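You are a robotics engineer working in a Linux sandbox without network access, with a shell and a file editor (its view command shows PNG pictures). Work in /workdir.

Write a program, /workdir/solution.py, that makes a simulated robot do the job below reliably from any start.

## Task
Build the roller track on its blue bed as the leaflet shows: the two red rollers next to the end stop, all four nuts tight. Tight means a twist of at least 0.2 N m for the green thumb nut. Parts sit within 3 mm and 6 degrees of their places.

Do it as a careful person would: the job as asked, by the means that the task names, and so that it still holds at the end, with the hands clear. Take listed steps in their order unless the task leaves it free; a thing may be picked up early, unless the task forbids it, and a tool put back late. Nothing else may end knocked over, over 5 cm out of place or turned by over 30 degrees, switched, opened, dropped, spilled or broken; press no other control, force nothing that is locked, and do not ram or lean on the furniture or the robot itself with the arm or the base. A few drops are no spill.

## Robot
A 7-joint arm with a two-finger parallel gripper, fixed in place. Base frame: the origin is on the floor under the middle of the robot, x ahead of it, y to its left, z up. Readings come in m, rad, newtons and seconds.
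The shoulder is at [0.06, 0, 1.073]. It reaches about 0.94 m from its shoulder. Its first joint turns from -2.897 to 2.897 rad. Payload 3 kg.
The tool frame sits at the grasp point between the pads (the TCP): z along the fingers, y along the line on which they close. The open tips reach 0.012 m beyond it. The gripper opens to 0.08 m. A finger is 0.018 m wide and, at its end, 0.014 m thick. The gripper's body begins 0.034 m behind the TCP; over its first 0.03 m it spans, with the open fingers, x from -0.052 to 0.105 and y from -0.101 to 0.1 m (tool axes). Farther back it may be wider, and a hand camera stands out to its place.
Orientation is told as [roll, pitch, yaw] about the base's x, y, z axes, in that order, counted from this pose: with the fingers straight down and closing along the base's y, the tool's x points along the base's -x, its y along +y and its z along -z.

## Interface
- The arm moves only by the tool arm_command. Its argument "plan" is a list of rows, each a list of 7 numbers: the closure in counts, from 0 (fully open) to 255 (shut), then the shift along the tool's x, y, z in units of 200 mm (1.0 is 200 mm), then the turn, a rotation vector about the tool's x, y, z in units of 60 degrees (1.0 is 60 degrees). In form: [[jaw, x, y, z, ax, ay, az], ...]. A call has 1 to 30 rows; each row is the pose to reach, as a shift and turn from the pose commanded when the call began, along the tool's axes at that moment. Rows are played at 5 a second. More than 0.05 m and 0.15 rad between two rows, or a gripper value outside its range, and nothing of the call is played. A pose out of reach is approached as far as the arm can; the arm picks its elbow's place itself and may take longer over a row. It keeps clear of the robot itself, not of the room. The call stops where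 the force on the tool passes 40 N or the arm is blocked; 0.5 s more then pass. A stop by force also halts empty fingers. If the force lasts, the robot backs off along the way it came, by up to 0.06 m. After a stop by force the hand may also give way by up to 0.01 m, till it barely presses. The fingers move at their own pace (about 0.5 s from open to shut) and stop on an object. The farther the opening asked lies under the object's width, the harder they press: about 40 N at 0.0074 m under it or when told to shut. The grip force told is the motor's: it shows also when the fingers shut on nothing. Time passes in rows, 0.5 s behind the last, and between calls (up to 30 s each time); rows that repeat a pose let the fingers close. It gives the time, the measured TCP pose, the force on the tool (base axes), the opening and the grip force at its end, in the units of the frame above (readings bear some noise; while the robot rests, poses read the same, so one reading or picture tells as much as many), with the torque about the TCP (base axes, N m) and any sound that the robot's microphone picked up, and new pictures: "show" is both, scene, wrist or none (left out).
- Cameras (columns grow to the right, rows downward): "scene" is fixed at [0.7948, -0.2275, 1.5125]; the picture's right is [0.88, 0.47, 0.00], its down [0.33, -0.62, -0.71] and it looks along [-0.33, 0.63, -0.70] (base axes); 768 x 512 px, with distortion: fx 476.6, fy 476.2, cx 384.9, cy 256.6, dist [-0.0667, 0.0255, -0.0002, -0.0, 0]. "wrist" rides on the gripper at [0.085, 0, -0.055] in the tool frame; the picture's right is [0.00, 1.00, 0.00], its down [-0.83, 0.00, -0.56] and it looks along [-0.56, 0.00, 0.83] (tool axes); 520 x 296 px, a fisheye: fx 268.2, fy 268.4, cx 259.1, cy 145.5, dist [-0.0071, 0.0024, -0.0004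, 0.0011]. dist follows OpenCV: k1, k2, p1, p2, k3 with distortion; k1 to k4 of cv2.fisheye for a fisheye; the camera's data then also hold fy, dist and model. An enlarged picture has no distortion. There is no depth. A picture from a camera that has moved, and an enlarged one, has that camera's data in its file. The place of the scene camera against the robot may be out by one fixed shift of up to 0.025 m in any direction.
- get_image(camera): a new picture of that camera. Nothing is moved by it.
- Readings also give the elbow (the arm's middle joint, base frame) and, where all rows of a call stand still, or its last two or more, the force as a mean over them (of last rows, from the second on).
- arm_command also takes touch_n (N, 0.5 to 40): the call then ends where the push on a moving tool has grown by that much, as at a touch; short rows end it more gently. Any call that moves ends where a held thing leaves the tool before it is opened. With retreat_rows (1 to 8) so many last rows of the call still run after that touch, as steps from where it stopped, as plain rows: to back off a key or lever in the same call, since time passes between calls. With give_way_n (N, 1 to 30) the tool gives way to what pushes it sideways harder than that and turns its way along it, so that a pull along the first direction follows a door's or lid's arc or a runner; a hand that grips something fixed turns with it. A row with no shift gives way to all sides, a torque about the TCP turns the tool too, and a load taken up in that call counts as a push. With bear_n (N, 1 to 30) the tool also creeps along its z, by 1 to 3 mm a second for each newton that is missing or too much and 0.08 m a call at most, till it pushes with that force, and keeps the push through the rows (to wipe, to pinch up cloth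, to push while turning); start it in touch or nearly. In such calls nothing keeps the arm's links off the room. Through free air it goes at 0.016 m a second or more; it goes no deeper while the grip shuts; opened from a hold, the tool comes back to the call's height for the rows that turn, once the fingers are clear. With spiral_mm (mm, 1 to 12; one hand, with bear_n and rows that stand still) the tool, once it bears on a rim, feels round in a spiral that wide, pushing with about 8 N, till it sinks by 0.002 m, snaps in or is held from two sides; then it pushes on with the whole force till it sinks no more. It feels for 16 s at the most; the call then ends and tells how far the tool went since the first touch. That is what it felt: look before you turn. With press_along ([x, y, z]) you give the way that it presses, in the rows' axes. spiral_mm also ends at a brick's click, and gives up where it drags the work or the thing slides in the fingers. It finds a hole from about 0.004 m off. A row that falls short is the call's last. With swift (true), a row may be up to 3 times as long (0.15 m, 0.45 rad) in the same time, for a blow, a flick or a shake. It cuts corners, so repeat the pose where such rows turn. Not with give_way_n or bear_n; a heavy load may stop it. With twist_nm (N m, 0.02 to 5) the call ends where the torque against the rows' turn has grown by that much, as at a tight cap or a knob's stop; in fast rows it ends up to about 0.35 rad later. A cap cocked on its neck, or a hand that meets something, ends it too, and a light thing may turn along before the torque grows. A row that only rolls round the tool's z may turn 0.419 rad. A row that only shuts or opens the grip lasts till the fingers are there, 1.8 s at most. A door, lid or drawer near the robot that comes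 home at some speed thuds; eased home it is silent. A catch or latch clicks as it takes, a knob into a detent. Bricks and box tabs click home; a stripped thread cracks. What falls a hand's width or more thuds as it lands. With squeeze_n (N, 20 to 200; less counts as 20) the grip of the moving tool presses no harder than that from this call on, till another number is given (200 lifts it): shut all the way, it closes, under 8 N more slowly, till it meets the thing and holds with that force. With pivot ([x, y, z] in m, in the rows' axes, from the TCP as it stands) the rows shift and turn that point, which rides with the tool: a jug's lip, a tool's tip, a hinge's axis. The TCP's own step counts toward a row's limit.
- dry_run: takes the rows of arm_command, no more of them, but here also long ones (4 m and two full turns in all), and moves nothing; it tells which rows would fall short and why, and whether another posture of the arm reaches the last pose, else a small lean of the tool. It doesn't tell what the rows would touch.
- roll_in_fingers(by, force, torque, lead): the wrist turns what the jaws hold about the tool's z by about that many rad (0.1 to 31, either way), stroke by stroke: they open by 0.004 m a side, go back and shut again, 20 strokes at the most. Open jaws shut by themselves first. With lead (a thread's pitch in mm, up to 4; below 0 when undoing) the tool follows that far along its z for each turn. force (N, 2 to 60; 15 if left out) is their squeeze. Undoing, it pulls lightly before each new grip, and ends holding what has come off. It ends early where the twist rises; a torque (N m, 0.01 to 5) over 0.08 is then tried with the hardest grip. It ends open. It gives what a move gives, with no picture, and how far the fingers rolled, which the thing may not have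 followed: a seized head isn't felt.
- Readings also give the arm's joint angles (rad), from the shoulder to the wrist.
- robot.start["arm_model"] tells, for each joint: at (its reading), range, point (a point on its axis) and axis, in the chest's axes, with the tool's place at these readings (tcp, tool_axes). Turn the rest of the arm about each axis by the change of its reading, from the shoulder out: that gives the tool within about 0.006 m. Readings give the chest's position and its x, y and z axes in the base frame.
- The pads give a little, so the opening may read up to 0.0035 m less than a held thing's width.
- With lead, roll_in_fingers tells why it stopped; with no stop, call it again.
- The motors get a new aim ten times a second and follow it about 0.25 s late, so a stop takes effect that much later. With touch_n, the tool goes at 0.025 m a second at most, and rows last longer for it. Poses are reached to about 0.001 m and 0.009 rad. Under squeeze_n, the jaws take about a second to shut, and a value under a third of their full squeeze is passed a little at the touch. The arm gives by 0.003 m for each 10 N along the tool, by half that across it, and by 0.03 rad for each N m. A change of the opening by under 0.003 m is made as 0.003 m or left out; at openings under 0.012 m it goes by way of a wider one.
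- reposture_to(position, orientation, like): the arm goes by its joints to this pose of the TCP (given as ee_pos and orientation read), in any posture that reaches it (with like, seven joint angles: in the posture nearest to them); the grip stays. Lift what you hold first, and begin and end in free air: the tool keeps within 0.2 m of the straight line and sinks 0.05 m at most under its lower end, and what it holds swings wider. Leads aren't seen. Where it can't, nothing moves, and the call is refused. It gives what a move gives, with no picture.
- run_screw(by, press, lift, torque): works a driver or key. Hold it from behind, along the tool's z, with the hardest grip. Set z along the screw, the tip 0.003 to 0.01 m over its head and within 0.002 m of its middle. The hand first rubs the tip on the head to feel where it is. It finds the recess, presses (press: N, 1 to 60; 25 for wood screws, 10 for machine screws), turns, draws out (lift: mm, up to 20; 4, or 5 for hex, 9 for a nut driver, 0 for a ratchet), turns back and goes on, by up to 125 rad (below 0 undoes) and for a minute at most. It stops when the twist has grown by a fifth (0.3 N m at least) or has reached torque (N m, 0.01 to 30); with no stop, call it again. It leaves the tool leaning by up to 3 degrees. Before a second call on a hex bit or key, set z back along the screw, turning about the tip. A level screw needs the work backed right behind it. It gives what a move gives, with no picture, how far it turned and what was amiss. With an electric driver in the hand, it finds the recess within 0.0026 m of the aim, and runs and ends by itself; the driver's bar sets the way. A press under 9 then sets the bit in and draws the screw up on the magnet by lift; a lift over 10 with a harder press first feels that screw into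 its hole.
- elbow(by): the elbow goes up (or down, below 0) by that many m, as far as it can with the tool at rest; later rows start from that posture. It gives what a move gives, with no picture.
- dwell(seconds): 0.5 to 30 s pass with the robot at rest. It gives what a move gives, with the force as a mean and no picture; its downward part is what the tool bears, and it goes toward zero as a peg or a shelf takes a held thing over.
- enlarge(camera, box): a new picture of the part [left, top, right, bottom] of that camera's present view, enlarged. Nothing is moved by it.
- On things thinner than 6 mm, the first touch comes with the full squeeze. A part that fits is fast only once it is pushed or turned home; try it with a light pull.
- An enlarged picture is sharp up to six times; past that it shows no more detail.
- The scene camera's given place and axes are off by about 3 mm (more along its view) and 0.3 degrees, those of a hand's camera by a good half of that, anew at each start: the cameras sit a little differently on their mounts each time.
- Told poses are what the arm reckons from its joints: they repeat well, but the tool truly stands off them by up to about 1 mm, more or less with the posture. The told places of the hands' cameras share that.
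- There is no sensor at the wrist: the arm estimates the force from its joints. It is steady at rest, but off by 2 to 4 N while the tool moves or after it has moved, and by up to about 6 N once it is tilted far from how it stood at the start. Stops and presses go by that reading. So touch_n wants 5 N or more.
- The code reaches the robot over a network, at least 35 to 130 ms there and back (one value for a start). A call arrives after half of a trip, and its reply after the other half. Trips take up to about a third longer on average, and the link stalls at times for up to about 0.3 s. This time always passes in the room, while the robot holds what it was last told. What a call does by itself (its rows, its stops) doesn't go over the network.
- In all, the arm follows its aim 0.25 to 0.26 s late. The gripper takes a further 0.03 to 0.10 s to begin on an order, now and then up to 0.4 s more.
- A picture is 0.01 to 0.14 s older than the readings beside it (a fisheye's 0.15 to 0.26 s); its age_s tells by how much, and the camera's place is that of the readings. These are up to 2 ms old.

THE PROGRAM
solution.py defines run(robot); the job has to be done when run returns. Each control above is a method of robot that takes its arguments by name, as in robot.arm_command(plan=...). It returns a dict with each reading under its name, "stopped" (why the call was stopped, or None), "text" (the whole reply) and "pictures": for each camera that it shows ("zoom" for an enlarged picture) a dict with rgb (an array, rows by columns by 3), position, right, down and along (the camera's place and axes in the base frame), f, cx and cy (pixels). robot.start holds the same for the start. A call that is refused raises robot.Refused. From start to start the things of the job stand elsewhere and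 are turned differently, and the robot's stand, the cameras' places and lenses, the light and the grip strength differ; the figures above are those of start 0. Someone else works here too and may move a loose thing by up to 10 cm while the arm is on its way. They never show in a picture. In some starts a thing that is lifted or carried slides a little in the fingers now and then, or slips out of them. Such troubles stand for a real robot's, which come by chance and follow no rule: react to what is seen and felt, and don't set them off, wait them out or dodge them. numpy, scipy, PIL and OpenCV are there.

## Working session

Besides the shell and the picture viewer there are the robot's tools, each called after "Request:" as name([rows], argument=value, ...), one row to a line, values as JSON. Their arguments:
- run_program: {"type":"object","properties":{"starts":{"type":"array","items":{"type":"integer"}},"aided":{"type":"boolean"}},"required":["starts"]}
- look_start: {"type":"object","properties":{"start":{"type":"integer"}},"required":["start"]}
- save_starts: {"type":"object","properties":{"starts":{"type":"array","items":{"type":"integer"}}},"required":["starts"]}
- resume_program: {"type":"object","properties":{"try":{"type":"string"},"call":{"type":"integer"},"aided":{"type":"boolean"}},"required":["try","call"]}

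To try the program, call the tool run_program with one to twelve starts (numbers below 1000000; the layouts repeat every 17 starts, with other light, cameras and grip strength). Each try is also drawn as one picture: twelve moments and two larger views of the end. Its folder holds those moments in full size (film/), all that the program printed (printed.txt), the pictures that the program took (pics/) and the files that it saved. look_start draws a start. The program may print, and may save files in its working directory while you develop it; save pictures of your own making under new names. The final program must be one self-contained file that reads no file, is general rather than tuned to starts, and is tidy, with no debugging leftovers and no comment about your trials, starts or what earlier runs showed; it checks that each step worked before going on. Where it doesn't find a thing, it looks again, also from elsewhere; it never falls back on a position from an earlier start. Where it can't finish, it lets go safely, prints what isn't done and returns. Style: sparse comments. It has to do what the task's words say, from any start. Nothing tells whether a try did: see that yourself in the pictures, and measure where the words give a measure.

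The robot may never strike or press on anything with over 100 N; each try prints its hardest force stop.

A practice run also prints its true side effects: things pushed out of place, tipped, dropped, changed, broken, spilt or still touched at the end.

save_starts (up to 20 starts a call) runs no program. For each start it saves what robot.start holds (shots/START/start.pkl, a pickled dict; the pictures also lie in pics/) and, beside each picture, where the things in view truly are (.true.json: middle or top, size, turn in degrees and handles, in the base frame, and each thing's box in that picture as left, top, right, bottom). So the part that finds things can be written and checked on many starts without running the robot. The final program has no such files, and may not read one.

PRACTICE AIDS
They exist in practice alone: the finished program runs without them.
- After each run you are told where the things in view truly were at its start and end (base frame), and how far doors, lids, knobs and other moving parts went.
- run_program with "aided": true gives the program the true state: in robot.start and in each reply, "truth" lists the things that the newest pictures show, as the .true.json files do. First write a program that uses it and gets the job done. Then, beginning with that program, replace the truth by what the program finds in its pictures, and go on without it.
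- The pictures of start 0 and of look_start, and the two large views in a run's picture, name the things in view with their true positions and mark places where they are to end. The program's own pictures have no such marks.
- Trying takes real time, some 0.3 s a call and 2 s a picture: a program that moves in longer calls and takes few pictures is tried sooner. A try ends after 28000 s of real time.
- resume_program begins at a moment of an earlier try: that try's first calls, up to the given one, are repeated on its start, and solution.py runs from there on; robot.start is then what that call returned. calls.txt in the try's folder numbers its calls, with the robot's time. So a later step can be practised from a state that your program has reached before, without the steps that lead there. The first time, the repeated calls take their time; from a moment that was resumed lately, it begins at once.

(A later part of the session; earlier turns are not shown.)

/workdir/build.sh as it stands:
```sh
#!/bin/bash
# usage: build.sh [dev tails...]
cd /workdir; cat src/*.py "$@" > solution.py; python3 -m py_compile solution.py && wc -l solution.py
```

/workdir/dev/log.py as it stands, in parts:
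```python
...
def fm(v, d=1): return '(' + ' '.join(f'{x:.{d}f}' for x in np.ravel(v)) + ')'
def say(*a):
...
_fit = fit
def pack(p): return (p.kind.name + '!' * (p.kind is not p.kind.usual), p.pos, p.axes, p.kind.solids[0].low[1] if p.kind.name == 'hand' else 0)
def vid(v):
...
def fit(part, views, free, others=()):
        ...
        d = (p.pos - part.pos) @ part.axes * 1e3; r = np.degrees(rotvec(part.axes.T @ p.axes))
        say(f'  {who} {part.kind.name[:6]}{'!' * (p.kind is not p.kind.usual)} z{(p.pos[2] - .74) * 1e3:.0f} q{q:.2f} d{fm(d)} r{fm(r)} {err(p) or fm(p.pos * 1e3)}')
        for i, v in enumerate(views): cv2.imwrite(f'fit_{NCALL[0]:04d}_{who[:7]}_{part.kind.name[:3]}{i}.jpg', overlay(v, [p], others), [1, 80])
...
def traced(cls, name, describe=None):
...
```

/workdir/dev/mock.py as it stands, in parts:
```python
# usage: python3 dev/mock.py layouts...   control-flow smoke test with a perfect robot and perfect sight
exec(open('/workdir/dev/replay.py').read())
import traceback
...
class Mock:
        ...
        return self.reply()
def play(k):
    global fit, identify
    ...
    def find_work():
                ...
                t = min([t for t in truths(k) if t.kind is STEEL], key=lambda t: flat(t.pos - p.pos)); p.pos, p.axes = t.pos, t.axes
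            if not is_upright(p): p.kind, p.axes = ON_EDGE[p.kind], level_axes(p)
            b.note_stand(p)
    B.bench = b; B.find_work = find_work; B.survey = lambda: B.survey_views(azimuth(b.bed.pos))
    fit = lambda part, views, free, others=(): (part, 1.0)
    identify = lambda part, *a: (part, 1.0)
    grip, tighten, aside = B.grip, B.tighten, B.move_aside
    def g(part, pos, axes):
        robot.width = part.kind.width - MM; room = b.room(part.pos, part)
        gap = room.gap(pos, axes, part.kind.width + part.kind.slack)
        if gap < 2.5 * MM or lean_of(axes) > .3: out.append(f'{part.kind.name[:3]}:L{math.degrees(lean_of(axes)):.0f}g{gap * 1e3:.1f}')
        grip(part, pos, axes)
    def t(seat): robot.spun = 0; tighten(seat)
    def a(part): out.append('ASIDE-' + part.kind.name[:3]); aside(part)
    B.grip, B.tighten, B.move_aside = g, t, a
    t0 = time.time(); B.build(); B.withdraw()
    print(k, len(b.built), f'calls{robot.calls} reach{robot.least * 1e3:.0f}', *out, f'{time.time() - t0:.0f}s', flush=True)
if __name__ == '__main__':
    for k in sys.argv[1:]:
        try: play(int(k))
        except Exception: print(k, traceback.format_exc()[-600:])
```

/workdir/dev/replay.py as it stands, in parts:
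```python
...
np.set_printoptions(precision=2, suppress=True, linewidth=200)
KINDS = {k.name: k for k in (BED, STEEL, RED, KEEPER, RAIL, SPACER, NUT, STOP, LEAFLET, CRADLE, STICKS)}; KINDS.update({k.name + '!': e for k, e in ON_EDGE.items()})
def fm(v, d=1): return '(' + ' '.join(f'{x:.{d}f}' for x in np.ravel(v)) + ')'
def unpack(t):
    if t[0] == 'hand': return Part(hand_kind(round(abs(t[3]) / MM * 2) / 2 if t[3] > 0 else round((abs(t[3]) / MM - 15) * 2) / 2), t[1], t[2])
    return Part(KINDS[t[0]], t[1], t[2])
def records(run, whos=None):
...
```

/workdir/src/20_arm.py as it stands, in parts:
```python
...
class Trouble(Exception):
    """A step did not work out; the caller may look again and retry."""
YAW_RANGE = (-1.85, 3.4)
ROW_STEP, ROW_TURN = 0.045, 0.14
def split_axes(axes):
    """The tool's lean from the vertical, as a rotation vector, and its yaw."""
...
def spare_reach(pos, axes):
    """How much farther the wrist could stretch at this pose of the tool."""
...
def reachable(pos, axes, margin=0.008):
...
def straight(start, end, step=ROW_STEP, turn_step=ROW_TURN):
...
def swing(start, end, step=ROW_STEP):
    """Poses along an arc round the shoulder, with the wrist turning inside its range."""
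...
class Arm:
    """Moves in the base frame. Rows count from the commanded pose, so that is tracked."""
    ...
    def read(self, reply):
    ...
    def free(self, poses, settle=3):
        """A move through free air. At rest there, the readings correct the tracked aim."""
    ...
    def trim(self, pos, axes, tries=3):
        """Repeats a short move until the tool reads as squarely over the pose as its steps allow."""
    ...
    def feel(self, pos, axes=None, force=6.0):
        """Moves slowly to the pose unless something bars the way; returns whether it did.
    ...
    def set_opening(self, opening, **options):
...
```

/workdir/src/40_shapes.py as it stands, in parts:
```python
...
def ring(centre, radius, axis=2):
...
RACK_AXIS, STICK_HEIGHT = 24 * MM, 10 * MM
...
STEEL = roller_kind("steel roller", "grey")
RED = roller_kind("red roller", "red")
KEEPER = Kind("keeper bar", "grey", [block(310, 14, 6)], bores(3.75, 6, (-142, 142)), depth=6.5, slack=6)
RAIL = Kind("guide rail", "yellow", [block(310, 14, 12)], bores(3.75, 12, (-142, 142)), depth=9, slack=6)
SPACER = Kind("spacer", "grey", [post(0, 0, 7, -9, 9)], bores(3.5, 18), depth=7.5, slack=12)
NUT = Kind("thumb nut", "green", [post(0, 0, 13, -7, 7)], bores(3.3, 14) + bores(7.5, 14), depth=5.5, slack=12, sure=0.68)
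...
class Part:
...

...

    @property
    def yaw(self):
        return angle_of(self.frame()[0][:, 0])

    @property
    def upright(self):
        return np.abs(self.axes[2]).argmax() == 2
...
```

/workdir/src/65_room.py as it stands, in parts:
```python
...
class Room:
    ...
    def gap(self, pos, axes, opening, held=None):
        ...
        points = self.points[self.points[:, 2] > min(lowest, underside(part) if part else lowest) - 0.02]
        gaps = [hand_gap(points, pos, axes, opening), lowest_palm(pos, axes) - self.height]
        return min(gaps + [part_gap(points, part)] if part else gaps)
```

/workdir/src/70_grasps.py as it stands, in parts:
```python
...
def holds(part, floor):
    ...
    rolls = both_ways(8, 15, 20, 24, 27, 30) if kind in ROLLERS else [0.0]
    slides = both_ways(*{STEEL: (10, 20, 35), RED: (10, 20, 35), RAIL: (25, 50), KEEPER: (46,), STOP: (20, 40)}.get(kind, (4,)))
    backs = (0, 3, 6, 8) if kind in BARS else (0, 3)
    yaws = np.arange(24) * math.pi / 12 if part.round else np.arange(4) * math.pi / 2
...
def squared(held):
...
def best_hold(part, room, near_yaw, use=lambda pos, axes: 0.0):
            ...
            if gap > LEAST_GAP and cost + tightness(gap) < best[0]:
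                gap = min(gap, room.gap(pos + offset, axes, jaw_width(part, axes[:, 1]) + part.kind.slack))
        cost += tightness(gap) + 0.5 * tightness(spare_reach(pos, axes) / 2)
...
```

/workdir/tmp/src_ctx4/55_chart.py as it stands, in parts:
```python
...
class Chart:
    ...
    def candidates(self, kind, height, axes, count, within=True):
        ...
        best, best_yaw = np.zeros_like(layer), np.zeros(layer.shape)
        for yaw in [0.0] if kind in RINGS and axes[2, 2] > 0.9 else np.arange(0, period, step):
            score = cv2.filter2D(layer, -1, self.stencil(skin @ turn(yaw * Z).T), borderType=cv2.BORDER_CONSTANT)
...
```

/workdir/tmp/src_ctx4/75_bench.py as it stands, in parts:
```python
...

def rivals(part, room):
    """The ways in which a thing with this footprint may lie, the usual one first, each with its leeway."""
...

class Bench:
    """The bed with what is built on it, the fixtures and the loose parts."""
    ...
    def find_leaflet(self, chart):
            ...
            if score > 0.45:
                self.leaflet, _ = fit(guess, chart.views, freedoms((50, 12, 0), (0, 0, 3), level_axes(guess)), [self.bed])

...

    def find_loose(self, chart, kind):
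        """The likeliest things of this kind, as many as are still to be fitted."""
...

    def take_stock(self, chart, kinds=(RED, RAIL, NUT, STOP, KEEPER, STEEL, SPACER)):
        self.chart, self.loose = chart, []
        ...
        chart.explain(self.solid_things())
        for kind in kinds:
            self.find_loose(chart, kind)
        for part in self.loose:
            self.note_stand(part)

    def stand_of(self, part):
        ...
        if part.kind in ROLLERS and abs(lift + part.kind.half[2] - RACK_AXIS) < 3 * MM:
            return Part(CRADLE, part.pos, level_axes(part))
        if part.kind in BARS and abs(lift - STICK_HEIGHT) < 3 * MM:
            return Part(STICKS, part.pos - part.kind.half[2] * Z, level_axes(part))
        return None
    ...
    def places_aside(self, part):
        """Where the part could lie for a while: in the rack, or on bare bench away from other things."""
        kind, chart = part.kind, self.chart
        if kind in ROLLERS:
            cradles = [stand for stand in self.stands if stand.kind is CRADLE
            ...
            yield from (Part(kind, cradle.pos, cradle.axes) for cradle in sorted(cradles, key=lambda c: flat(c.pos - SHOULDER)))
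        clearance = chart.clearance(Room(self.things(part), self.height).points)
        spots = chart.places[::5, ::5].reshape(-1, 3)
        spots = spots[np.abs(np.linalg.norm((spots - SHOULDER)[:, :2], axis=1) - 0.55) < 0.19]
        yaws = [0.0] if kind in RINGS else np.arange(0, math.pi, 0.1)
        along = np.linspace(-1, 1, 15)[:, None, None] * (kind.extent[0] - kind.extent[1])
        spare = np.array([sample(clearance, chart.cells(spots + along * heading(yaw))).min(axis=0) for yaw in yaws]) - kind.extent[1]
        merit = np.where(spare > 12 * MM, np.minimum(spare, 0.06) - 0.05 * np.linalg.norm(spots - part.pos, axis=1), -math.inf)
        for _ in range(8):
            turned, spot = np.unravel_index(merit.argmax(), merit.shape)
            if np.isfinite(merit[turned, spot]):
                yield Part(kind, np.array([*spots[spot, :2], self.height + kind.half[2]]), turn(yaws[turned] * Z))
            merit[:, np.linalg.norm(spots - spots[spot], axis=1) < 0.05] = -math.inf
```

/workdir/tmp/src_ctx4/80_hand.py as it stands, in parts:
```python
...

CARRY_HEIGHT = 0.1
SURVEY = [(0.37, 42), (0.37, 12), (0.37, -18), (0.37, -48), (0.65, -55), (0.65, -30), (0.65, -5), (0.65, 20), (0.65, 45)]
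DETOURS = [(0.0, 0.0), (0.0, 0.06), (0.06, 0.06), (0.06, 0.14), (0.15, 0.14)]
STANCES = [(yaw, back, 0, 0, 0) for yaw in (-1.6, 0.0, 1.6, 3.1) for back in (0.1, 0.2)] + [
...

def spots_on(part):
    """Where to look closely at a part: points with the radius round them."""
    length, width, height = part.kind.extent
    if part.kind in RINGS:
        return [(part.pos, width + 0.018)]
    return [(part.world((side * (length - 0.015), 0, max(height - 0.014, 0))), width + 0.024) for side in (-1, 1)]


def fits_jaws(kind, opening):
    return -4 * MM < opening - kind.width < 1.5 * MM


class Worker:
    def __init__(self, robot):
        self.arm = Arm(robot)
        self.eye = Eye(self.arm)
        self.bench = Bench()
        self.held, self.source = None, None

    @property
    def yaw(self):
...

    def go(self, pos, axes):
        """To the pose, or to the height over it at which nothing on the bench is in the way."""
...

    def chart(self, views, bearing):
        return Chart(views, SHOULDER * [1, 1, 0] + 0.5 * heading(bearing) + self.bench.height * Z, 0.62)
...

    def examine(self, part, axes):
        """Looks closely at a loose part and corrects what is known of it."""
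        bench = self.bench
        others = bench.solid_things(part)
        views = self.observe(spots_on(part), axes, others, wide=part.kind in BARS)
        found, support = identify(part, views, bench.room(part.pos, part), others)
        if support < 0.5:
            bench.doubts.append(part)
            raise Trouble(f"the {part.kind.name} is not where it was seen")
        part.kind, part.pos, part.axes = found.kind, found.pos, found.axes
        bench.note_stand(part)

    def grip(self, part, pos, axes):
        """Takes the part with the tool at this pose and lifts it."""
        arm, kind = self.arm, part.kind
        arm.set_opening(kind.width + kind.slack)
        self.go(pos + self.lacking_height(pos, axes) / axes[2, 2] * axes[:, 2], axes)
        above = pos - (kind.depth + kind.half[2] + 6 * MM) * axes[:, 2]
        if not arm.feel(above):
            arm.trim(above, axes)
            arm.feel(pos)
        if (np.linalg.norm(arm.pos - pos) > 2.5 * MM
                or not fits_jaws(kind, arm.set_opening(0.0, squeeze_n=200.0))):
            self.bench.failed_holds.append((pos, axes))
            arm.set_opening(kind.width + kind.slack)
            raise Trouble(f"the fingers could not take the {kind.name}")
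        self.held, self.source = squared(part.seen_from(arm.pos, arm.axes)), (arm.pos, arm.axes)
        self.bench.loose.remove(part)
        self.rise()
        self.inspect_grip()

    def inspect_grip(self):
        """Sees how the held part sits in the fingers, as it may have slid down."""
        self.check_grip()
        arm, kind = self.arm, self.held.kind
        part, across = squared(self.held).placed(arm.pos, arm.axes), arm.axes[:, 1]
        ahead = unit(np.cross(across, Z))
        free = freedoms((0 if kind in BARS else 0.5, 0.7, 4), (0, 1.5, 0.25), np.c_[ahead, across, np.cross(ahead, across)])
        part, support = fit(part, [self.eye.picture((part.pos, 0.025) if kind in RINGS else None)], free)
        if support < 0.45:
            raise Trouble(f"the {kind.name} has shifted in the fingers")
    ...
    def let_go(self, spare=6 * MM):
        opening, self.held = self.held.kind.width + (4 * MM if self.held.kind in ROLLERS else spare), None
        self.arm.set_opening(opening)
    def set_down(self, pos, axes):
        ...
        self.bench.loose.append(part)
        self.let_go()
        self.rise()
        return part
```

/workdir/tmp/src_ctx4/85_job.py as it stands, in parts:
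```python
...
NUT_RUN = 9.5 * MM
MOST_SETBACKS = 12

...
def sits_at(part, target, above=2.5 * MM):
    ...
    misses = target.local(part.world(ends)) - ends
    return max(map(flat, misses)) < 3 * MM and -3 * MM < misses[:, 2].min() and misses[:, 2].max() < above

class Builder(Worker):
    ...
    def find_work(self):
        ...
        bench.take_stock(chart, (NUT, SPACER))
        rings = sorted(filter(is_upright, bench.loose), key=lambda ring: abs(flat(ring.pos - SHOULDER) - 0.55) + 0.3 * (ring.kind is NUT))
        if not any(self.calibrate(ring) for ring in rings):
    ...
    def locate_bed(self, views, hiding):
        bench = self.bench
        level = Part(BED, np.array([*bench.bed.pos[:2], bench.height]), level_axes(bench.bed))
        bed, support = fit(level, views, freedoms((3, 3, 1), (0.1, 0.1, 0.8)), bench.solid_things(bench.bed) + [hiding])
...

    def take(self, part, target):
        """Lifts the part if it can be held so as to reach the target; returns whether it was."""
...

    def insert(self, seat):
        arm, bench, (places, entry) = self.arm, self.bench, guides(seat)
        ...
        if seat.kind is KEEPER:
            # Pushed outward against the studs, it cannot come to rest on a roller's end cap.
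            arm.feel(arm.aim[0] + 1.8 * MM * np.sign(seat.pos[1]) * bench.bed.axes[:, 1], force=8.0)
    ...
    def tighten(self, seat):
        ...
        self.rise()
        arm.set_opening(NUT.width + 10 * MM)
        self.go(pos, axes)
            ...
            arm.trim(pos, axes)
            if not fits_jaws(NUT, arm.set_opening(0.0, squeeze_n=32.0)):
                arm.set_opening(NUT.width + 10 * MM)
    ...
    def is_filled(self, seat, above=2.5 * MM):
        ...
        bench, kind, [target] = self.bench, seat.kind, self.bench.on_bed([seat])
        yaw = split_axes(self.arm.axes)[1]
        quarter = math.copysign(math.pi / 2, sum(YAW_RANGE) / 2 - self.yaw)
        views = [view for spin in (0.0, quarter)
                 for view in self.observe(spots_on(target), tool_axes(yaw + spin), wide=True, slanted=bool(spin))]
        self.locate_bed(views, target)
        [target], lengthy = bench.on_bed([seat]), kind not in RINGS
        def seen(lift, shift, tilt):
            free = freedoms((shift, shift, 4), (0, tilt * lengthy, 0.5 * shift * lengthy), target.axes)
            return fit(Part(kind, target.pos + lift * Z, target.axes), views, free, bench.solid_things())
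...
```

```bash
cd /workdir; cat > dev/ed.py <<'E'
def sub(path, old, new, count=1):
    s = open(path).read()
    assert s.count(old) >= 1, (path, old[:60])
    open(path, 'w').write(s.replace(old, new) if count == 0 else s.replace(old, new, count))
def cut(path, start, end, new):
    s = open(path).read(); a = s.index(start); b = s.index(end, a) if end else len(s)
    open(path, 'w').write(s[:a] + new + s[b:])
E
python3 - <<'E'
exec(open('dev/ed.py').read())
p = 'src/40_shapes.py'
sub(p, '''    @property
    def upright(self):''', '''    @property
    def level(self):
        return turn(self.yaw * Z)

    @property
    def upright(self):''')

p = 'src/75_bench.py'
cut(p, "def rivals(part, room):", "class Bench:", '''def postures(kind):
    """The ways in which a thing can lie, as turns from the usual one."""
    hinges = [] if kind in ROLLERS else [X] if kind in BARS else [Y] if kind in RINGS else [X, Y]
    return [np.eye(3), *(turn(math.pi / 2 * hinge) for hinge in hinges)]


def posture_of(part):
    return max(postures(part.kind), key=lambda posture: abs(posture[2] @ part.axes[2]))


def floors(kind):
    """How far above the bench things of this kind are kept, the usual height first."""
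    return [RACK_AXIS - kind.half[2], 0.0] if kind in ROLLERS else [STICK_HEIGHT, 0.0] if kind in BARS else [0.0]


def lying(kind, axes, point, floor):
    return Part(kind, np.array([*point[:2], floor + np.abs(axes[2]) @ kind.half]), axes)


def leeway(part, aloft):
    kind = part.kind
    if kind in ROLLERS:
        shift, spin = [6, 5, 0.6], [0, 0, 2]
    elif kind in BARS:
        shift, spin = [8, 6, 2], [0, 1.2, 1.5]
    else:
        shift, spin = [7, 7, 0.6], [0, 0, 0 if part.round else 14 if kind in RINGS else 6]
    if aloft:
        shift[2], spin[:2] = 3, np.minimum(np.degrees(3 * MM / part.frame()[1][1::-1]), 10)
    return freedoms(shift, spin, part.level)


def rivals(part, room):
    """Ever less likely ways in which a thing with this footprint may lie, and whether they are off the known floors."""
    kind = part.kind
    turns = [turn(spin * Z) @ part.level @ posture for rank, posture in enumerate(postures(kind))
             for spin in (np.arange(4) * math.pi / 4 if rank and kind in RINGS else [0.0])]
    plain = [lying(kind, axes, part.pos, room.height + floor) for axes in turns for floor in floors(kind)]
    usual = len(plain) if kind in BARS else len(floors(kind))
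    yield plain[:usual], False
    yield plain[usual:], False
    yield [part, *(room.rested(lying(kind, axes, part.pos, room.height)) for axes in turns)], True
    level = lying(kind, part.level @ posture_of(part), part.pos, room.height)
    length = level.frame()[1][0]
    yield [level.moved(np.r_[lift * Z, math.atan2(rise, length) * part.level[:, 1]]) for lift in np.arange(0.01, 0.06, 0.01)
           for rise in both_ways(0.01, 0.02, 0.03) if abs(rise) < min(lift + 5 * MM, 0.6 * length)], True


def identify(part, views, room, others, thorough):
    """The rival that the views bear out best, with its support."""
    fits = []
    for stage, (guesses, aloft) in enumerate(itertools.islice(rivals(part, room), None if thorough else 1)):
        if stage < 3 or best_of(fits)[1] < part.kind.sure - 0.1:
            for guess in guesses:
                found, support = fit(guess, views, leeway(guess, aloft), others)
                fits.append((found, support - 0.05 * bool(fits)))
    return best_of(fits)


''')
sub(p, "level_axes(guess)), [self.bed])", "guess.level), [self.bed])")
cut(p, "    def find_loose(self", "    def take_stock(self", '''    def lacking(self, kind):
        return sum(seat.kind is kind for seat in self.open_seats()) - sum(part.kind is kind for part in self.loose)

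    def find_loose(self, chart, kind, thorough):
        """Adds the likeliest things of this kind, up to as many as are still to be fitted."""
        ways = itertools.product(postures(kind), (0.0, 0.02, 0.04)) if thorough else [(np.eye(3), floors(kind)[0])]
        guesses, found = [], []
        for posture, floor in ways:
            level = floor + np.abs(posture[2]) @ kind.half
            guesses += chart.candidates(kind, level, posture, self.lacking(kind) + 3, self.in_sight(chart.places))
        for guess, score in sorted(guesses, key=lambda entry: -entry[1]):
            if len(found) < self.lacking(kind) + 3 and all(flat(guess.pos - other.pos) > 0.01 for _, other in found):
                part, support = identify(guess, chart.nearest_views(guess.pos), self.room(guess.pos), self.solid_things(), thorough)
                doubt = sum(other.kind is kind and flat(other.pos - part.pos) < 0.01 for other in self.doubts)
                found.append((score + support - 0.2 * doubt, part))
        for merit, part in sorted(found, key=lambda entry: -entry[0]):
            alike = [other for other in self.loose if other.kind is kind]
            if merit > 0.9 and self.lacking(kind) and all(flat(other.pos - part.pos) > 0.012 for other in alike):
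                self.loose.append(part)
                chart.explain([part])

''')
sub(p, '''        for kind in kinds:
            self.find_loose(chart, kind)
        for part in self.loose:
            self.note_stand(part)
''', '''        for thorough in (False, True):
            for kind in filter(self.lacking, kinds):
                self.find_loose(chart, kind, thorough)
            for part in self.loose:
                self.note_stand(part)

    def lies_plainly(self, part):
        """Whether the part lies as such parts are kept."""
        lift = part.pos[2] - part.kind.half[2] - self.height
        return part.axes[2, 2] > 0.9995 and any(abs(lift - floor) < 3 * MM for floor in floors(part.kind))
''')
sub(p, "Part(CRADLE, part.pos, level_axes(part))", "Part(CRADLE, part.pos, part.level)")
sub(p, "Part(STICKS, part.pos - part.kind.half[2] * Z, level_axes(part))", "Part(STICKS, part.pos - part.frame()[1][2] * Z, part.level)")
cut(p, "        clearance = chart.clearance(", None, '''        clearance = chart.clearance(Room(self.things(part), self.height).points)
        spots = chart.places[::5, ::5].reshape(-1, 3)
        spots = spots[np.abs(np.linalg.norm((spots - SHOULDER)[:, :2], axis=1) - 0.55) < 0.19]
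        length, width, _ = np.abs(posture) @ kind.extent
        yaws = np.arange(0, math.pi, 0.1)
        if kind not in ROLLERS + BARS:
            yaws, length, width = [part.yaw], length, length
        along = np.linspace(-1, 1, 15)[:, None, None] * (length - width)
        spare = np.array([sample(clearance, chart.cells(spots + along * heading(yaw))).min(axis=0) for yaw in yaws]) - width
        merit = np.where(spare > 12 * MM, np.minimum(spare, 0.06) - 0.05 * np.linalg.norm(spots - part.pos, axis=1), -math.inf)
        for _ in range(8):
            turned, spot = np.unravel_index(merit.argmax(), merit.shape)
            if np.isfinite(merit[turned, spot]):
                yield lying(kind, turn(yaws[turned] * Z) @ posture, spots[spot], self.height)
            merit[:, np.linalg.norm(spots - spots[spot], axis=1) < 0.05] = -math.inf

    def way_out(self, part):
        """A pose of the shut fingers on the part, and the shift by which they can drag it to where it can be taken."""
        room, top = self.room(part.pos, part), 2 * part.pos[2] - underside(part)
        walls = room.points[room.points[:, 2] > underside(part) + 2 * MM]
        for distance, spin, flip in itertools.product((0.02, 0.04), (2, 6, 0, 4, 1, 3, 5, 7), (0.0, math.pi)):
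            way, axes = heading(part.yaw + spin * math.pi / 4), tool_axes(part.yaw + spin * math.pi / 4 + flip)
            pos = np.array([*part.pos[:2], top + 12 * MM]) + 3 * MM * way
            shifts = np.linspace(0.25, 1, 4)[:, None] * distance * way
            moved = [Part(part.kind, part.pos + shift, part.axes) for shift in shifts]
            if (all(reachable(pos + shift, axes) and room.gap(pos + shift, axes, 0.0) > 0 for shift in shifts)
                    and all(part_gap(walls, step) > 0 for step in moved) and best_hold(moved[-1], room, 1.0)):
                return pos, axes, shifts[-1]
        return None
''')
sub(p, "        kind, chart = part.kind, self.chart\n", "        kind, chart, posture = part.kind, self.chart, posture_of(part)\n")
sub(p, "yaws, length, width = [part.yaw], length, length", "yaws, width = [part.yaw], length")

# ---- hand
p = 'src/80_hand.py'
sub(p, "CARRY_HEIGHT = 0.1\n", "CARRY_HEIGHT, CARRY_STEP = 0.1, 0.025\n")
cut(p, "def spots_on(part):", "class Worker:", '''def spots_on(part):
    """Where to look closely at a part: points with the radius round them."""
    frame = part.frame()[0]
    length, width, height = np.abs(frame.T @ part.axes) @ part.kind.extent
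    if part.kind in RINGS:
        return [(part.pos, width + 0.018)]
    return [(part.pos + frame @ (side * (length - 0.015), 0, max(height - 0.014, 0)), width + 0.024) for side in (-1, 1)]


def fits_jaws(width, opening):
    return -4 * MM < opening - width < 1.5 * MM


def swings(stops, step=ROW_STEP):
    return [pose for start, end in zip(stops, stops[1:]) for pose in swing(start, end, step)]


''')
sub(p, "        self.held, self.source = None, None\n", "        self.held, self.source = None, None\n        self.surveys = 0\n")
cut(p, "    def go(self, pos, axes):", "    def chart(self", '''    def over_rollers(self, pos):
        """Whether a small part that is held here could fall between the rollers."""
        return bool(self.held and self.held.kind in RINGS) and (np.abs(self.bench.bed.local(pos)[:2]) < (0.134, 0.085)).all()

    def routes(self, start, end):
        """The stops of the ways to the end, the best first. Small parts are carried round the bed."""
        if not any(self.over_rollers(pos) for pos, _ in swing(start, end, 0.01)):
            return [[start, end]]
        height = min(start[0][2], end[0][2])
        corners = [np.array([*self.bench.bed.at(x, y, 0)[:2], height]) for x in (-175, 175) for y in (-110, 110)]
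        vias = [(corner, turn((azimuth(corner) - azimuth(end[0])) * Z) @ end[1]) for corner in corners]
        ways = [[start, *stops, end] for count in range(3) for stops in itertools.permutations(vias, count)]
        return sorted(ways, key=lambda stops: sum(1 + 20 * self.over_rollers(pos) for pos, _ in swings(stops, 0.015)))

    def go(self, pos, axes):
        """To the pose, or to the height over it at which nothing on the bench is in the way."""
        self.rise()
        start, end = self.arm.aim, (pos + self.lacking_height(pos, axes) * Z, axes)
        room, load, step = self.tall_room(), (self.arm.opening, self.held), CARRY_STEP if self.held else ROW_STEP
        least = min(15 * MM, *(room.gap(*pose, *load) - 2 * MM for pose in (start, end)))
        for stops, (up, inward) in itertools.product(self.routes(start, end), DETOURS):
            up += max(self.lacking_height(*pose) for pose in swings(stops))
            stops = [(at + up * Z - inward * heading(azimuth(at)), turned) for at, turned in stops]
            poses = straight(start, stops[0], step) + swings(stops, step) + straight(stops[-1], end, step)
            if all(spare_reach(*pose) > 0 and room.gap(*pose, *load) > least for pose in poses):
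                self.arm.free(poses)
                return self.check_grip()
        raise Trouble("there is no clear way for the hand")

    def check_grip(self):
        if self.held and not fits_jaws(jaw_width(self.held), self.arm.opening):
            raise Trouble(f"the {self.held.kind.name} is not held squarely")

    def vantage(self, spots, axes, others, slanted):
        """A pose, if possible with these axes, from which the camera sees all the spots."""
        centres = np.array([point for point, _ in spots])
        points = np.vstack([point + min(radius * 0.6, 0.02) * np.array([X, -X, Y, -Y]) for point, radius in spots])
        room, middle = self.tall_room(), centres.mean(axis=0)
        inward = np.cross(heading(azimuth(middle)), Z)
        for hiding, spin, lean, back, side, ahead in itertools.product(
                (others, ()), both_ways(0.8, 1.6, 2.4), (0.0, 0.35), (0.1, 0.14, 0.18, 0.23), both_ways(0.04, 0.08, 0.13),
                (0.04, 0.0, 0.08, -0.04) if slanted else (-0.04, 0.0, 0.04, 0.08)):
            turned = turn(lean * inward) @ turn(spin * Z) @ axes
            pos = middle + turned @ (ahead, side, -back)
            pos = pos + self.lacking_height(pos, turned) * Z
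            view = self.eye.forecast(pos, turned)
            load = [self.held.placed(pos, turned)] if self.held else []
            if (reachable(pos, turned, 3 * MM) and not self.over_rollers(pos) and view.frames(points, 8).all()
                    and not hidden(view, points, load, 2 * MM).any()
                    and not hidden(view, centres + 12 * MM * unit(view.eye - centres), hiding, -MM).any()
                    and room.gap(pos, turned, self.arm.opening, self.held) > 15 * MM):
                return pos, turned
        raise Trouble("there is no place to look from")

    def observe(self, spots, axes, others=(), wide=False, slanted=False):
        if not self.held and self.arm.opening < 0.07:
            self.rise()
            self.arm.set_opening(0.08)
        self.go(*self.vantage(spots, axes, others, slanted))
        return [self.eye.picture(spot) for spot in spots + [None] * wide]

    def observe_across(self, spots, others=()):
        """Views from a quarter turn farther round."""
        quarter = math.copysign(math.pi / 2, sum(YAW_RANGE) / 2 - self.yaw)
        return self.observe(spots, tool_axes(split_axes(self.arm.axes)[1] + quarter), others, wide=True, slanted=True)

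    def survey_views(self, bearing):
        """Pictures of the bench round this bearing, each time from other places."""
        self.rise()
        self.arm.set_opening(0.08)
        views, (swerve, outward) = [], SURVEY_SHIFTS[self.surveys % len(SURVEY_SHIFTS)]
        self.surveys += 1
        for radius, angle in SURVEY:
            toward = bearing + math.radians(angle + swerve)
            pos = SHOULDER * [1, 1, 0] + (radius + outward) * heading(toward) + (self.bench.height + 0.3) * Z
            if self.tall_room().gap(pos, tool_axes(toward), 0.08) > 0.01:
                self.go(pos, tool_axes(toward))
                views.append(self.eye.picture())
        return views

''')
sub(p, "DETOURS = [", "SURVEY_SHIFTS = [(0, 0.0), (0, -0.02), (-12, 0.04), (12, -0.05), (-5, 0.08)]\nDETOURS = [")
cut(p, "    def examine(self", "    def inspect_grip(self", '''    def examine(self, part, axes):
        """Looks closely at a loose part, from two sides if it lies oddly, and corrects what is known of it."""
        bench, spots = self.bench, spots_on(part)
        room, others = bench.room(part.pos, part), bench.solid_things(part)
        views = self.observe(spots, axes, others, wide=part.kind in BARS)
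        found, support = identify(part, views, room, others, thorough=False)
        if support < part.kind.sure - 0.05 or not (bench.lies_plainly(part) and bench.lies_plainly(found)):
            with contextlib.suppress(Trouble):
                views += self.observe_across(spots, others)
            found, support = identify(part, views, room, others, thorough=True)
        if support < 0.5:
            bench.doubts.append(part)
            raise Trouble(f"the {part.kind.name} is not where it was seen")
        part.pos, part.axes = found.pos, found.axes
        bench.note_stand(part)

    def grip(self, part, pos, axes):
        """Takes the part with the tool at this pose and lifts it."""
        arm, kind, width = self.arm, part.kind, jaw_width(part, axes[:, 1])
        arm.set_opening(width + kind.slack)
        self.go(pos + self.lacking_height(pos, axes) / axes[2, 2] * axes[:, 2], axes)
        above = pos - (kind.depth + min(part.frame()[1][2], 14 * MM) + 6 * MM) * axes[:, 2]
        if not arm.feel(above):
            arm.trim(above, axes)
            arm.feel(pos)
        if (np.linalg.norm(arm.pos - pos) > 2.5 * MM or np.linalg.norm(rotvec(axes @ arm.axes.T)) > 0.05
                or not fits_jaws(width, arm.set_opening(0.0, squeeze_n=200.0))):
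            self.bench.failed_holds.append((pos, axes))
            arm.set_opening(width + kind.slack)
            raise Trouble(f"the fingers could not take the {kind.name}")
        self.held, self.source = squared(part.seen_from(arm.pos, arm.axes)), (arm.pos, arm.axes)
        self.bench.loose.remove(part)
        self.rise()
        self.inspect_grip()

    def drag(self, part):
        """Slides a part that is hemmed in to where the fingers get round it; returns whether there was a way."""
        arm, way = self.arm, self.bench.way_out(part)
        if way:
            pos, axes, shift = way
            arm.set_opening(0.0)
            self.go(pos, axes)
            arm.feel(pos - 3 * MM * Z)
            arm.play(straight(arm.aim, (arm.aim[0] + shift, axes), 0.004), bear_n=6.0)
            arm.aim, part.pos = (arm.pos, arm.axes), part.pos + shift
            self.rise()
        return way is not None

''')
sub(p, "self.held.kind.width + (4 * MM if", "jaw_width(self.held) + (4 * MM if")

# ---- job
p = 'src/85_job.py'
sub(p, "MOST_SETBACKS = 12", "MOST_SETBACKS, MOST_SHUFFLES = 15, 8")
sub(p, "rings = sorted(filter(is_upright, bench.loose), key=lambda ring: abs(flat(ring.pos - SHOULDER) - 0.55) + 0.3 * (ring.kind is NUT))",
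 "rings = sorted(filter(bench.lies_plainly, bench.loose),\n                       key=lambda ring: abs(flat(ring.pos - SHOULDER) - 0.55) + 0.3 * (ring.kind is NUT))")
sub(p, "level_axes(bench.bed))", "bench.bed.level)")
sub(p, "    return max(map(flat, misses)) < 3 * MM and -3 * MM < misses[:, 2].min() and misses[:, 2].max() < above",
 "    rolled = part.kind in BARS and abs(part.axes[2, 1]) > 0.1\n    return not rolled and max(map(flat, misses)) < 3 * MM and -3 * MM < misses[:, 2].min() and misses[:, 2].max() < above")
cut(p, "    def take(self, part, target):", "    def insert(self, seat):", '''    def take(self, part, target, fallen_too=False):
        """Lifts the part if it can be held so as to reach the target; returns whether it was."""
        hold = part.upright and self.bench.hold_for(part, target, self.yaw)
        self.examine(part, hold[1] if hold else facing_axes(part))
        if (part.upright or fallen_too) and (hold := self.bench.hold_for(part, target, self.yaw)):
            self.grip(part, *hold)
        return self.held is not None

    def put_at(self, place):
        _, spin = best_placing(self.held, place, self.bench.room(place.pos), self.yaw)
        if spin is not None:
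            self.set_down(*tool_pose(self.held, place, spin))
        return spin is not None

    def relocate(self, part, places):
        """Carries the part to the first of the places for which it can be held; returns whether it did."""
        for place in places:
            if self.bench.hold_for(part, place, self.yaw):
                if self.take(part, place, fallen_too=True) and not self.put_at(place):
                    raise Trouble(f"there is no room to set the {part.kind.name} down")
                return part not in self.bench.loose
        return False

    def move_aside(self, part):
        return self.relocate(part, filter(self.bench.stays_free, self.bench.places_aside(part)))

    def tip_over(self, part):
        """Lays a bar that lies on edge flat on the bed; returns whether it did."""
        arm, bench = self.arm, self.bench
        there = bench.room(bench.bed.pos, part)

        def tipping(held):
            return tipping_pose(held, bench.bed, there, rollers=bool(bench.built))

        hold = best_hold(part, bench.room(part.pos, part), self.yaw,
                         lambda pos, axes: 0.0 if tipping(squared(part.seen_from(pos, axes))) else math.inf)
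        if not hold:
            return False
        self.grip(part, *hold)
        if not (pose := tipping(self.held)):
            raise Trouble(f"there is no room to turn the {part.kind.name} over")
        pos, axes, opening = pose
        self.go(pos, axes)
        arm.feel(pos - 1.5 * MM * Z, axes)
        if arm.pos[2] > pos[2] + 4 * MM:
            raise Trouble(f"the {part.kind.name} did not reach the bed")
        tilted = self.held.placed(arm.pos, arm.axes)
        self.let_go(opening - jaw_width(self.held))
        arm.feel(arm.aim[0] - 0.025 * arm.axes[:, 2], force=10.0)
        bench.loose.append(lying(part.kind, tilted.level, tilted.pos, underside(tilted)))
        return True

    def turn_up(self, part):
        """Gives a fallen part a quarter turn toward upright; returns whether it did."""
        if part.kind in BARS:
            return self.tip_over(part)
        places = itertools.islice(self.bench.places_aside(part), 3)
        return self.relocate(part, (pose for place in places for pose in righted(place)))

    def make_room(self, part, target):
        """Moves a thing that is in the way, or else the part itself; returns whether it did."""
        bench = self.bench
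        others = sorted((other for other in bench.loose if other is not part and part.upright),
                        key=lambda other: min(flat(other.pos - part.pos), flat(other.pos - target.pos)))
        if any(bench.hold_for(part, target, self.yaw, other) and self.move_aside(other) for other in others[:4]):
            return True
        if not best_hold(part, bench.room(part.pos, part), self.yaw):
            return self.drag(part)
        return self.relocate(part, (place for place in bench.places_aside(part)
                                    if not part.upright or bench.hold_for(place, target, self.yaw, part)))

    def prepare(self):
        """While the bed is bare, deals with parts that could not be taken later on."""
        bench = self.bench
        for part in [part for part in bench.loose if part.kind in BARS and not bench.stand_of(part)]:
            self.examine(part, facing_axes(part))
            if not part.upright:
                self.tip_over(part)
        for part in list(bench.loose):
            if part.kind not in ROLLERS and not bench.stays_free(part):
                self.move_aside(part)

    def fetch(self, seat):
        """Lifts a part for the seat, after righting it or moving what is in the way."""
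        [target] = self.bench.on_bed([seat])
        for _ in range(MOST_SHUFFLES):
            parts = self.bench.supply(seat.kind)
            for part in parts:
                if self.take(part, target):
                    return
                if not part.upright and self.turn_up(part):
                    break
            else:
                if not any(self.make_room(part, target) for part in parts):
                    break
        raise Trouble(f"no {seat.kind.name} can be taken" if parts else f"no {seat.kind.name} was found")

''')
cut(p, "            # Pushed outward against", "        self.let_go()\n\n    def tighten", '''            # Pushed outward against the studs, it gets past the rollers' end caps.
            arm.feel(arm.aim[0] + 1.5 * MM * np.sign(seat.pos[1]) * bench.bed.axes[:, 1], force=8.0)
            arm.feel(arm.aim[0] - min(2.5 * MM, self.shortfall(target)) * Z)
''')
sub(p, "arm.set_opening(NUT.width + 10 * MM)", "arm.set_opening(NUT_OPENING)", 0)
sub(p, "fits_jaws(NUT, ", "fits_jaws(jaw_width(target), ")
cut(p, "        yaw = split_axes(self.arm.axes)[1]\n        quarter", "        self.locate_bed(views, target)", '''        views = self.observe(spots_on(target), tool_axes(split_axes(self.arm.axes)[1]), wide=True)
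        views += self.observe_across(spots_on(target))
''')
sub(p, "free = freedoms((shift, shift, 4), (0, tilt * lengthy,", "free = freedoms((shift, shift, 4), (8 * (kind in BARS), tilt * lengthy,")
sub('src/55_chart.py', "if kind in RINGS and axes[2, 2] > 0.9 else", "if kind in RINGS and axes[2, 2] > 0.9 else")

# ---- dev
sub('dev/log.py', "p.kind.name + '!' * (p.kind is not p.kind.usual), p.pos", "p.kind.name, p.pos")
sub('dev/log.py', "{'!' * (p.kind is not p.kind.usual)}", "{'' if p.upright else '!'}")
sub('dev/replay.py', "; KINDS.update({k.name + '!': e for k, e in ON_EDGE.items()})", "")
sub('dev/replay.py', "    return Part(KINDS[t[0]], t[1], t[2])", "    if t[0][-1] == '!': return Part(KINDS[t[0][:-1]], t[1], t[2] @ turn(math.pi / 2 * X))\n    return Part(KINDS[t[0]], t[1], t[2])")
sub('dev/mock.py', "            if not is_upright(p): p.kind, p.axes = ON_EDGE[p.kind], level_axes(p)\n", "")
sub('dev/mock.py', "identify = lambda part, *a: (part, 1.0)", "identify = lambda part, *a, **k: (part, 1.0)")
sub('dev/mock.py', "robot.width = part.kind.width - MM;", "robot.width = jaw_width(part, axes[:, 1]) - MM;")
sub('dev/mock.py', "part.kind.width + part.kind.slack", "jaw_width(part, axes[:, 1]) + part.kind.slack")
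sub('dev/mock.py', "out.append('ASIDE-' + part.kind.name[:3]); aside(part)", "out.append('ASIDE-' + part.kind.name[:3]); return aside(part)")
sub('dev/mock.py', "def t(seat): robot.spun = 0;", "def t(seat): robot.width = .025; robot.spun = 0;")
E
./build.sh dev/log.py; grep -n "usual\b\|level_axes\|is_upright\|\.width\|ON_EDGE\|facing_yaw" src/*.py | cut -c1-90; (timeout 560 python3 dev/mock.py 10 0 4 > tmp/m1.txt 2>&1 & timeout 560 python3 dev/mock.py 3 13 1 > tmp/m2.txt 2>&1; wait); cat tmp/m1.txt tmp/m2.txt | cut -c1-300
```

```text
1869 solution.py
src/75_bench.py:10:    """The ways in which a thing can lie, as turns from the usual one."
src/75_bench.py:20:    """How far above the bench things of this kind are kept, the usual 
src/75_bench.py:47:    usual = len(plain) if kind in BARS else len(floors(kind))
src/75_bench.py:48:    yield plain[:usual], False
src/75_bench.py:49:    yield plain[usual:], False
10 19 calls662 reach13 gui:L0g1.2 ASIDE-gui 74s
0 19 calls645 reach4 ASIDE-red red:L20g1.8 ste:L31g1.1 spa:L30g11.4 52s
4 19 calls642 reach6 ste:L18g1.1 spa:L20g22.5 ASIDE-end spa:L30g3.8 thu:L20g14.2 thu:L30g24.0 45s
3 19 calls642 reach7 ASIDE-red red:L20g1.8 ste:L31g1.1 71s
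13 19 calls622 reach18 thu:L20g7.8 68s
1 19 calls615 reach5 ste:L18g1.0 gui:L0g1.0 51s
```

```bash
cd /workdir; python3 - <<'E'
exec(open('dev/ed.py').read())
p = 'src/70_grasps.py'
sub(p, "STEEL: (10, 20, 35), RED: (10, 20, 35)", "STEEL: (10, 20), RED: (10, 20)")
sub(p, "backs = (0, 3, 6, 8) if kind in BARS else (0, 3)", "backs = (0, 3, 6, 8) if kind in BARS else (0, 3) if kind in RINGS else (0,)")
p = 'dev/mock.py'
sub(p, "def play(k):", "def play(k, scene=''):")
sub(p, "    t0 = time.time(); B.build()", '''    if scene:
        find_work(); B.find_work = None; B.tried = True
        kind = dict(spacer=SPACER, nut=NUT, stop=STOP, rail=RAIL, keeper=KEEPER, hem=RAIL)[scene]
        for s in SEATS[:first_step(kind)]:
            b.built.append(s); b.loose.remove(b.supply(s.kind)[0])
        p = b.supply(kind)[0]
        if scene == 'hem': q = b.supply(kind)[1]; p.pos = q.pos + (p.pos - q.pos) * .55
        else: q = lying(kind, turn(.3 * (kind not in BARS) * Z) @ p.level @ postures(kind)[1], p.pos, underside(p)); p.pos, p.axes = q.pos, q.axes
        def snap(part, *a, **k):
            return lying(part.kind, part.level @ posture_of(part), part.pos, underside(part)), 1.0
        identify = snap
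        for name in ('turn_up', 'drag', 'make_room', 'set_down'):
            def wrap_(name=name, old=getattr(B, name)):
                def new(*a):
                    t = time.time(); r = old(*a); out.append(f'{name}={bool(r)}/{time.time() - t:.0f}s' + (f'/L{math.degrees(lean_of(a[1])):.0f}' if name == 'set_down' else '')); return r
                setattr(B, name, new)
            wrap_()
        globals()['MOST_SETBACKS'] = 0
    t0 = time.time(); B.build()''')
sub(p, "play(int(k))", "play(int(k.split(':')[0]), *k.split(':')[1:])")
sub(p, "    print(k, len(b.built)", "    print(k, scene, len(b.built)")
E
(timeout 560 python3 dev/mock.py 7:spacer 7:stop 7:rail 7:hem 4:rail 0:spacer > tmp/m1.txt 2>&1 & timeout 560 python3 dev/mock.py 7:nut 7:keeper 4:stop 1:rail 1:hem 4:spacer > tmp/m2.txt 2>&1; wait); cat tmp/m1.txt tmp/m2.txt | cut -c1-300
```

```text
7 spacer 19 calls403 reach12 spa:L45g8.4 set_down=True/0s/L36 turn_up=True/11s thu:L20g24.3 51s
7 stop 19 calls88 reach54 end:L45g10.7 set_down=True/0s/L45 turn_up=True/1s end:L45g45.3 set_down=True/0s/L45 turn_up=True/1s 2s
7 rail 19 calls302 reach12 turn_up=True/2s gui:L0g1.5 thu:L20g24.3 17s
7 hem 19 calls289 reach12 ASIDE-gui drag=True/0s make_room=True/14s thu:L20g24.3 33s
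4 rail 19 calls310 reach9 turn_up=True/0s thu:L20g24.3 thu:L30g9.2 10s
0 spacer 19 calls410 reach2 spa:L45g10.7 set_down=True/0s/L36 turn_up=True/3s spa:L30g11.4 24s
7 nut 19 calls241 reach12 thu:L30g6.1 set_down=True/0s/L45 turn_up=True/4s thu:L20g24.3 18s
7 keeper 19 calls466 reach7 turn_up=True/1s kee:L0g1.3 thu:L20g24.3 52s
4 stop 19 calls89 reach24 end:L45g10.7 set_down=True/0s/L45 turn_up=True/1s end:L45g45.3 set_down=True/0s/L45 turn_up=True/1s 2s
1 rail 19 calls300 reach5 turn_up=True/1s gui:L0g1.0 17s
1 hem 19 calls289 reach5 ASIDE-gui drag=True/0s make_room=True/14s gui:L0g1.0 29s
4 spacer 19 calls430 reach7 spa:L30g3.8 set_down=True/0s/L41 turn_up=True/3s spa:L20g24.3 ASIDE-end set_down=True/0s/L10 make_room=True/1s spa:L30g3.8 thu:L20g14.2 thu:L30g24.0 41s
```

```bash
cd /workdir; python3 - <<'E'
import json
T = json.load(open('shots/13/pics/000_scene.true.json')); T = T if isinstance(T, list) else T['things']
for t in T:
    if 'rail' in t['name']: print(t)
exec(open('dev/ed.py').read())
sub('src/65_room.py', "lowest_palm(pos, axes) - self.height]", "lowest_palm(pos, axes) - self.height - 3 * MM]")
E
cat > dev/drops.py <<'E'

# ---- dev: injected drops
import random
ODDS = {STEEL: .3, RED: .3, KEEPER: .5, RAIL: .5, SPACER: .35, NUT: .3, STOP: .85}
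MOST_SETBACKS = 100
DROP = dict(left=None, worker=None, seen=set(), fails=0, seat=None, rng=None, armed=False)
_grip0, _fill0, _ask0 = Worker.grip, Builder.fill, Arm.ask
def _grip1(self, part, pos, axes):
    DROP['worker'], DROP['left'] = self, None
    if DROP['armed'] and part.kind is DROP['seat'].kind:
        DROP['armed'] = False
        if DROP['rng'].random() < ODDS[part.kind]: DROP['left'] = DROP['rng'].uniform(.02, .6); DROP['from'] = part.pos; DROP['dist'] = DROP['left']
    return _grip0(self, part, pos, axes)
def _fill1(self, seat):
    if DROP['rng'] is None: DROP['rng'] = random.Random(int(abs(self.bench.bed.pos[0]) * 1e7))
    if DROP['seat'] is not seat: DROP.update(seat=seat, fails=0, armed=True)
    else:
        DROP['fails'] += 1
        if DROP['fails'] > 4:
            say('GIVEUP', seat.kind.name); print('giveup', seat.kind.name)
            self.bench.built += [s for s in self.bench.open_seats() if s is seat or (seat.kind in (KEEPER, SPACER, RAIL) and s.kind is not STOP)]
            return
    return _fill0(self, seat)
def _ask1(self, name, **arguments):
    w = DROP['worker']
    if name == 'arm_command' and w and w.held and DROP['left'] is not None and 'bear_n' not in arguments:
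        plan = np.array(arguments['plan']); run_ = np.cumsum(np.linalg.norm(np.diff(np.vstack([np.zeros(3), plan[:, 1:4]]), axis=0), axis=1)) * .2
        if run_[-1] > DROP['left']:
            i = int((run_ > DROP['left']).argmax()); DROP['left'] = None
            plan[i:, 0] = 255 * (1 - (jaw_width(w.held) + 4 * MM) / .08); arguments['plan'] = plan[:i + 4].tolist()
            _ask0(self, name, **arguments)
            _ask0(self, name, plan=[[plan[-1, 0], 0, 0, 0, 0, 0, 0]] * 4)
            r = dict(_ask0(self, name, plan=[[255, 0, 0, 0, 0, 0, 0]] * 2), stopped='the held thing left the tool')
            _ask0(self, 'get_image', camera='scene')
            kind = w.held.kind; word = {'red roller': 'red brake'}.get(kind.name, kind.name); known = w.bench.things()
            new = [t for t in TRUTH[0] if 'centre' in t and 'bed' not in t['name'] and all(np.linalg.norm(np.array(t['centre']) - k.pos) > .006 for k in known)]
            loc = lambda p: fm(w.bench.bed.local(np.array(p)) * 1e3, 0)
            say('DROP', kind.name, f"d{DROP['dist'] * 1e3:.0f} from{loc(DROP['from'])} at{loc(r['ee_pos'])} ->", *[t['name'][:6] + loc(t['centre']) + f"{t.get('tilt', '')}" for t in new if 'roller' in t['name'] or any(k in t['name'] for k in ('keeper', 'rail', 'spacer', 'nut', 'stop'))])
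            return r
        DROP['left'] -= run_[-1]
    return _ask0(self, name, **arguments)
Worker.grip, Builder.fill, Arm.ask = _grip1, _fill1, _ask1
for name in ('turn_up', 'make_room'): traced(Builder, name)
traced(Worker, 'drag')
import builtins
def print(*a, **k):
    if 'file' in k or not str(a[0]).startswith('Setback'): builtins.print(*a, **k)
E
./build.sh dev/log.py dev/drops.py; sed -i 's/^for name in (.fill., .move_aside., .tip_over., .unload., .tighten.): traced/for name in ("fill", "move_aside", "tip_over", "tighten"): traced/' dev/log.py; ./build.sh dev/log.py dev/drops.py
```

```text
{'name': 'yellow guide rail', 'centre': [0.267, 0.4, 0.756], 'size': [0.31, 0.014, 0.012], 'yaw': -45.0, 'tilt': 0, 'foot_top_z': [0.75, 0.762], 'box': [375, 246, 466, 340]}
{'name': 'yellow guide rail', 'centre': [0.381, 0.34, 0.754], 'size': [0.31, 0.014, 0.012], 'yaw': -51.0, 'tilt': 3, 'foot_top_z': [0.74, 0.769], 'box': [389, 220, 481, 287]}
1916 solution.py
1916 solution.py
```

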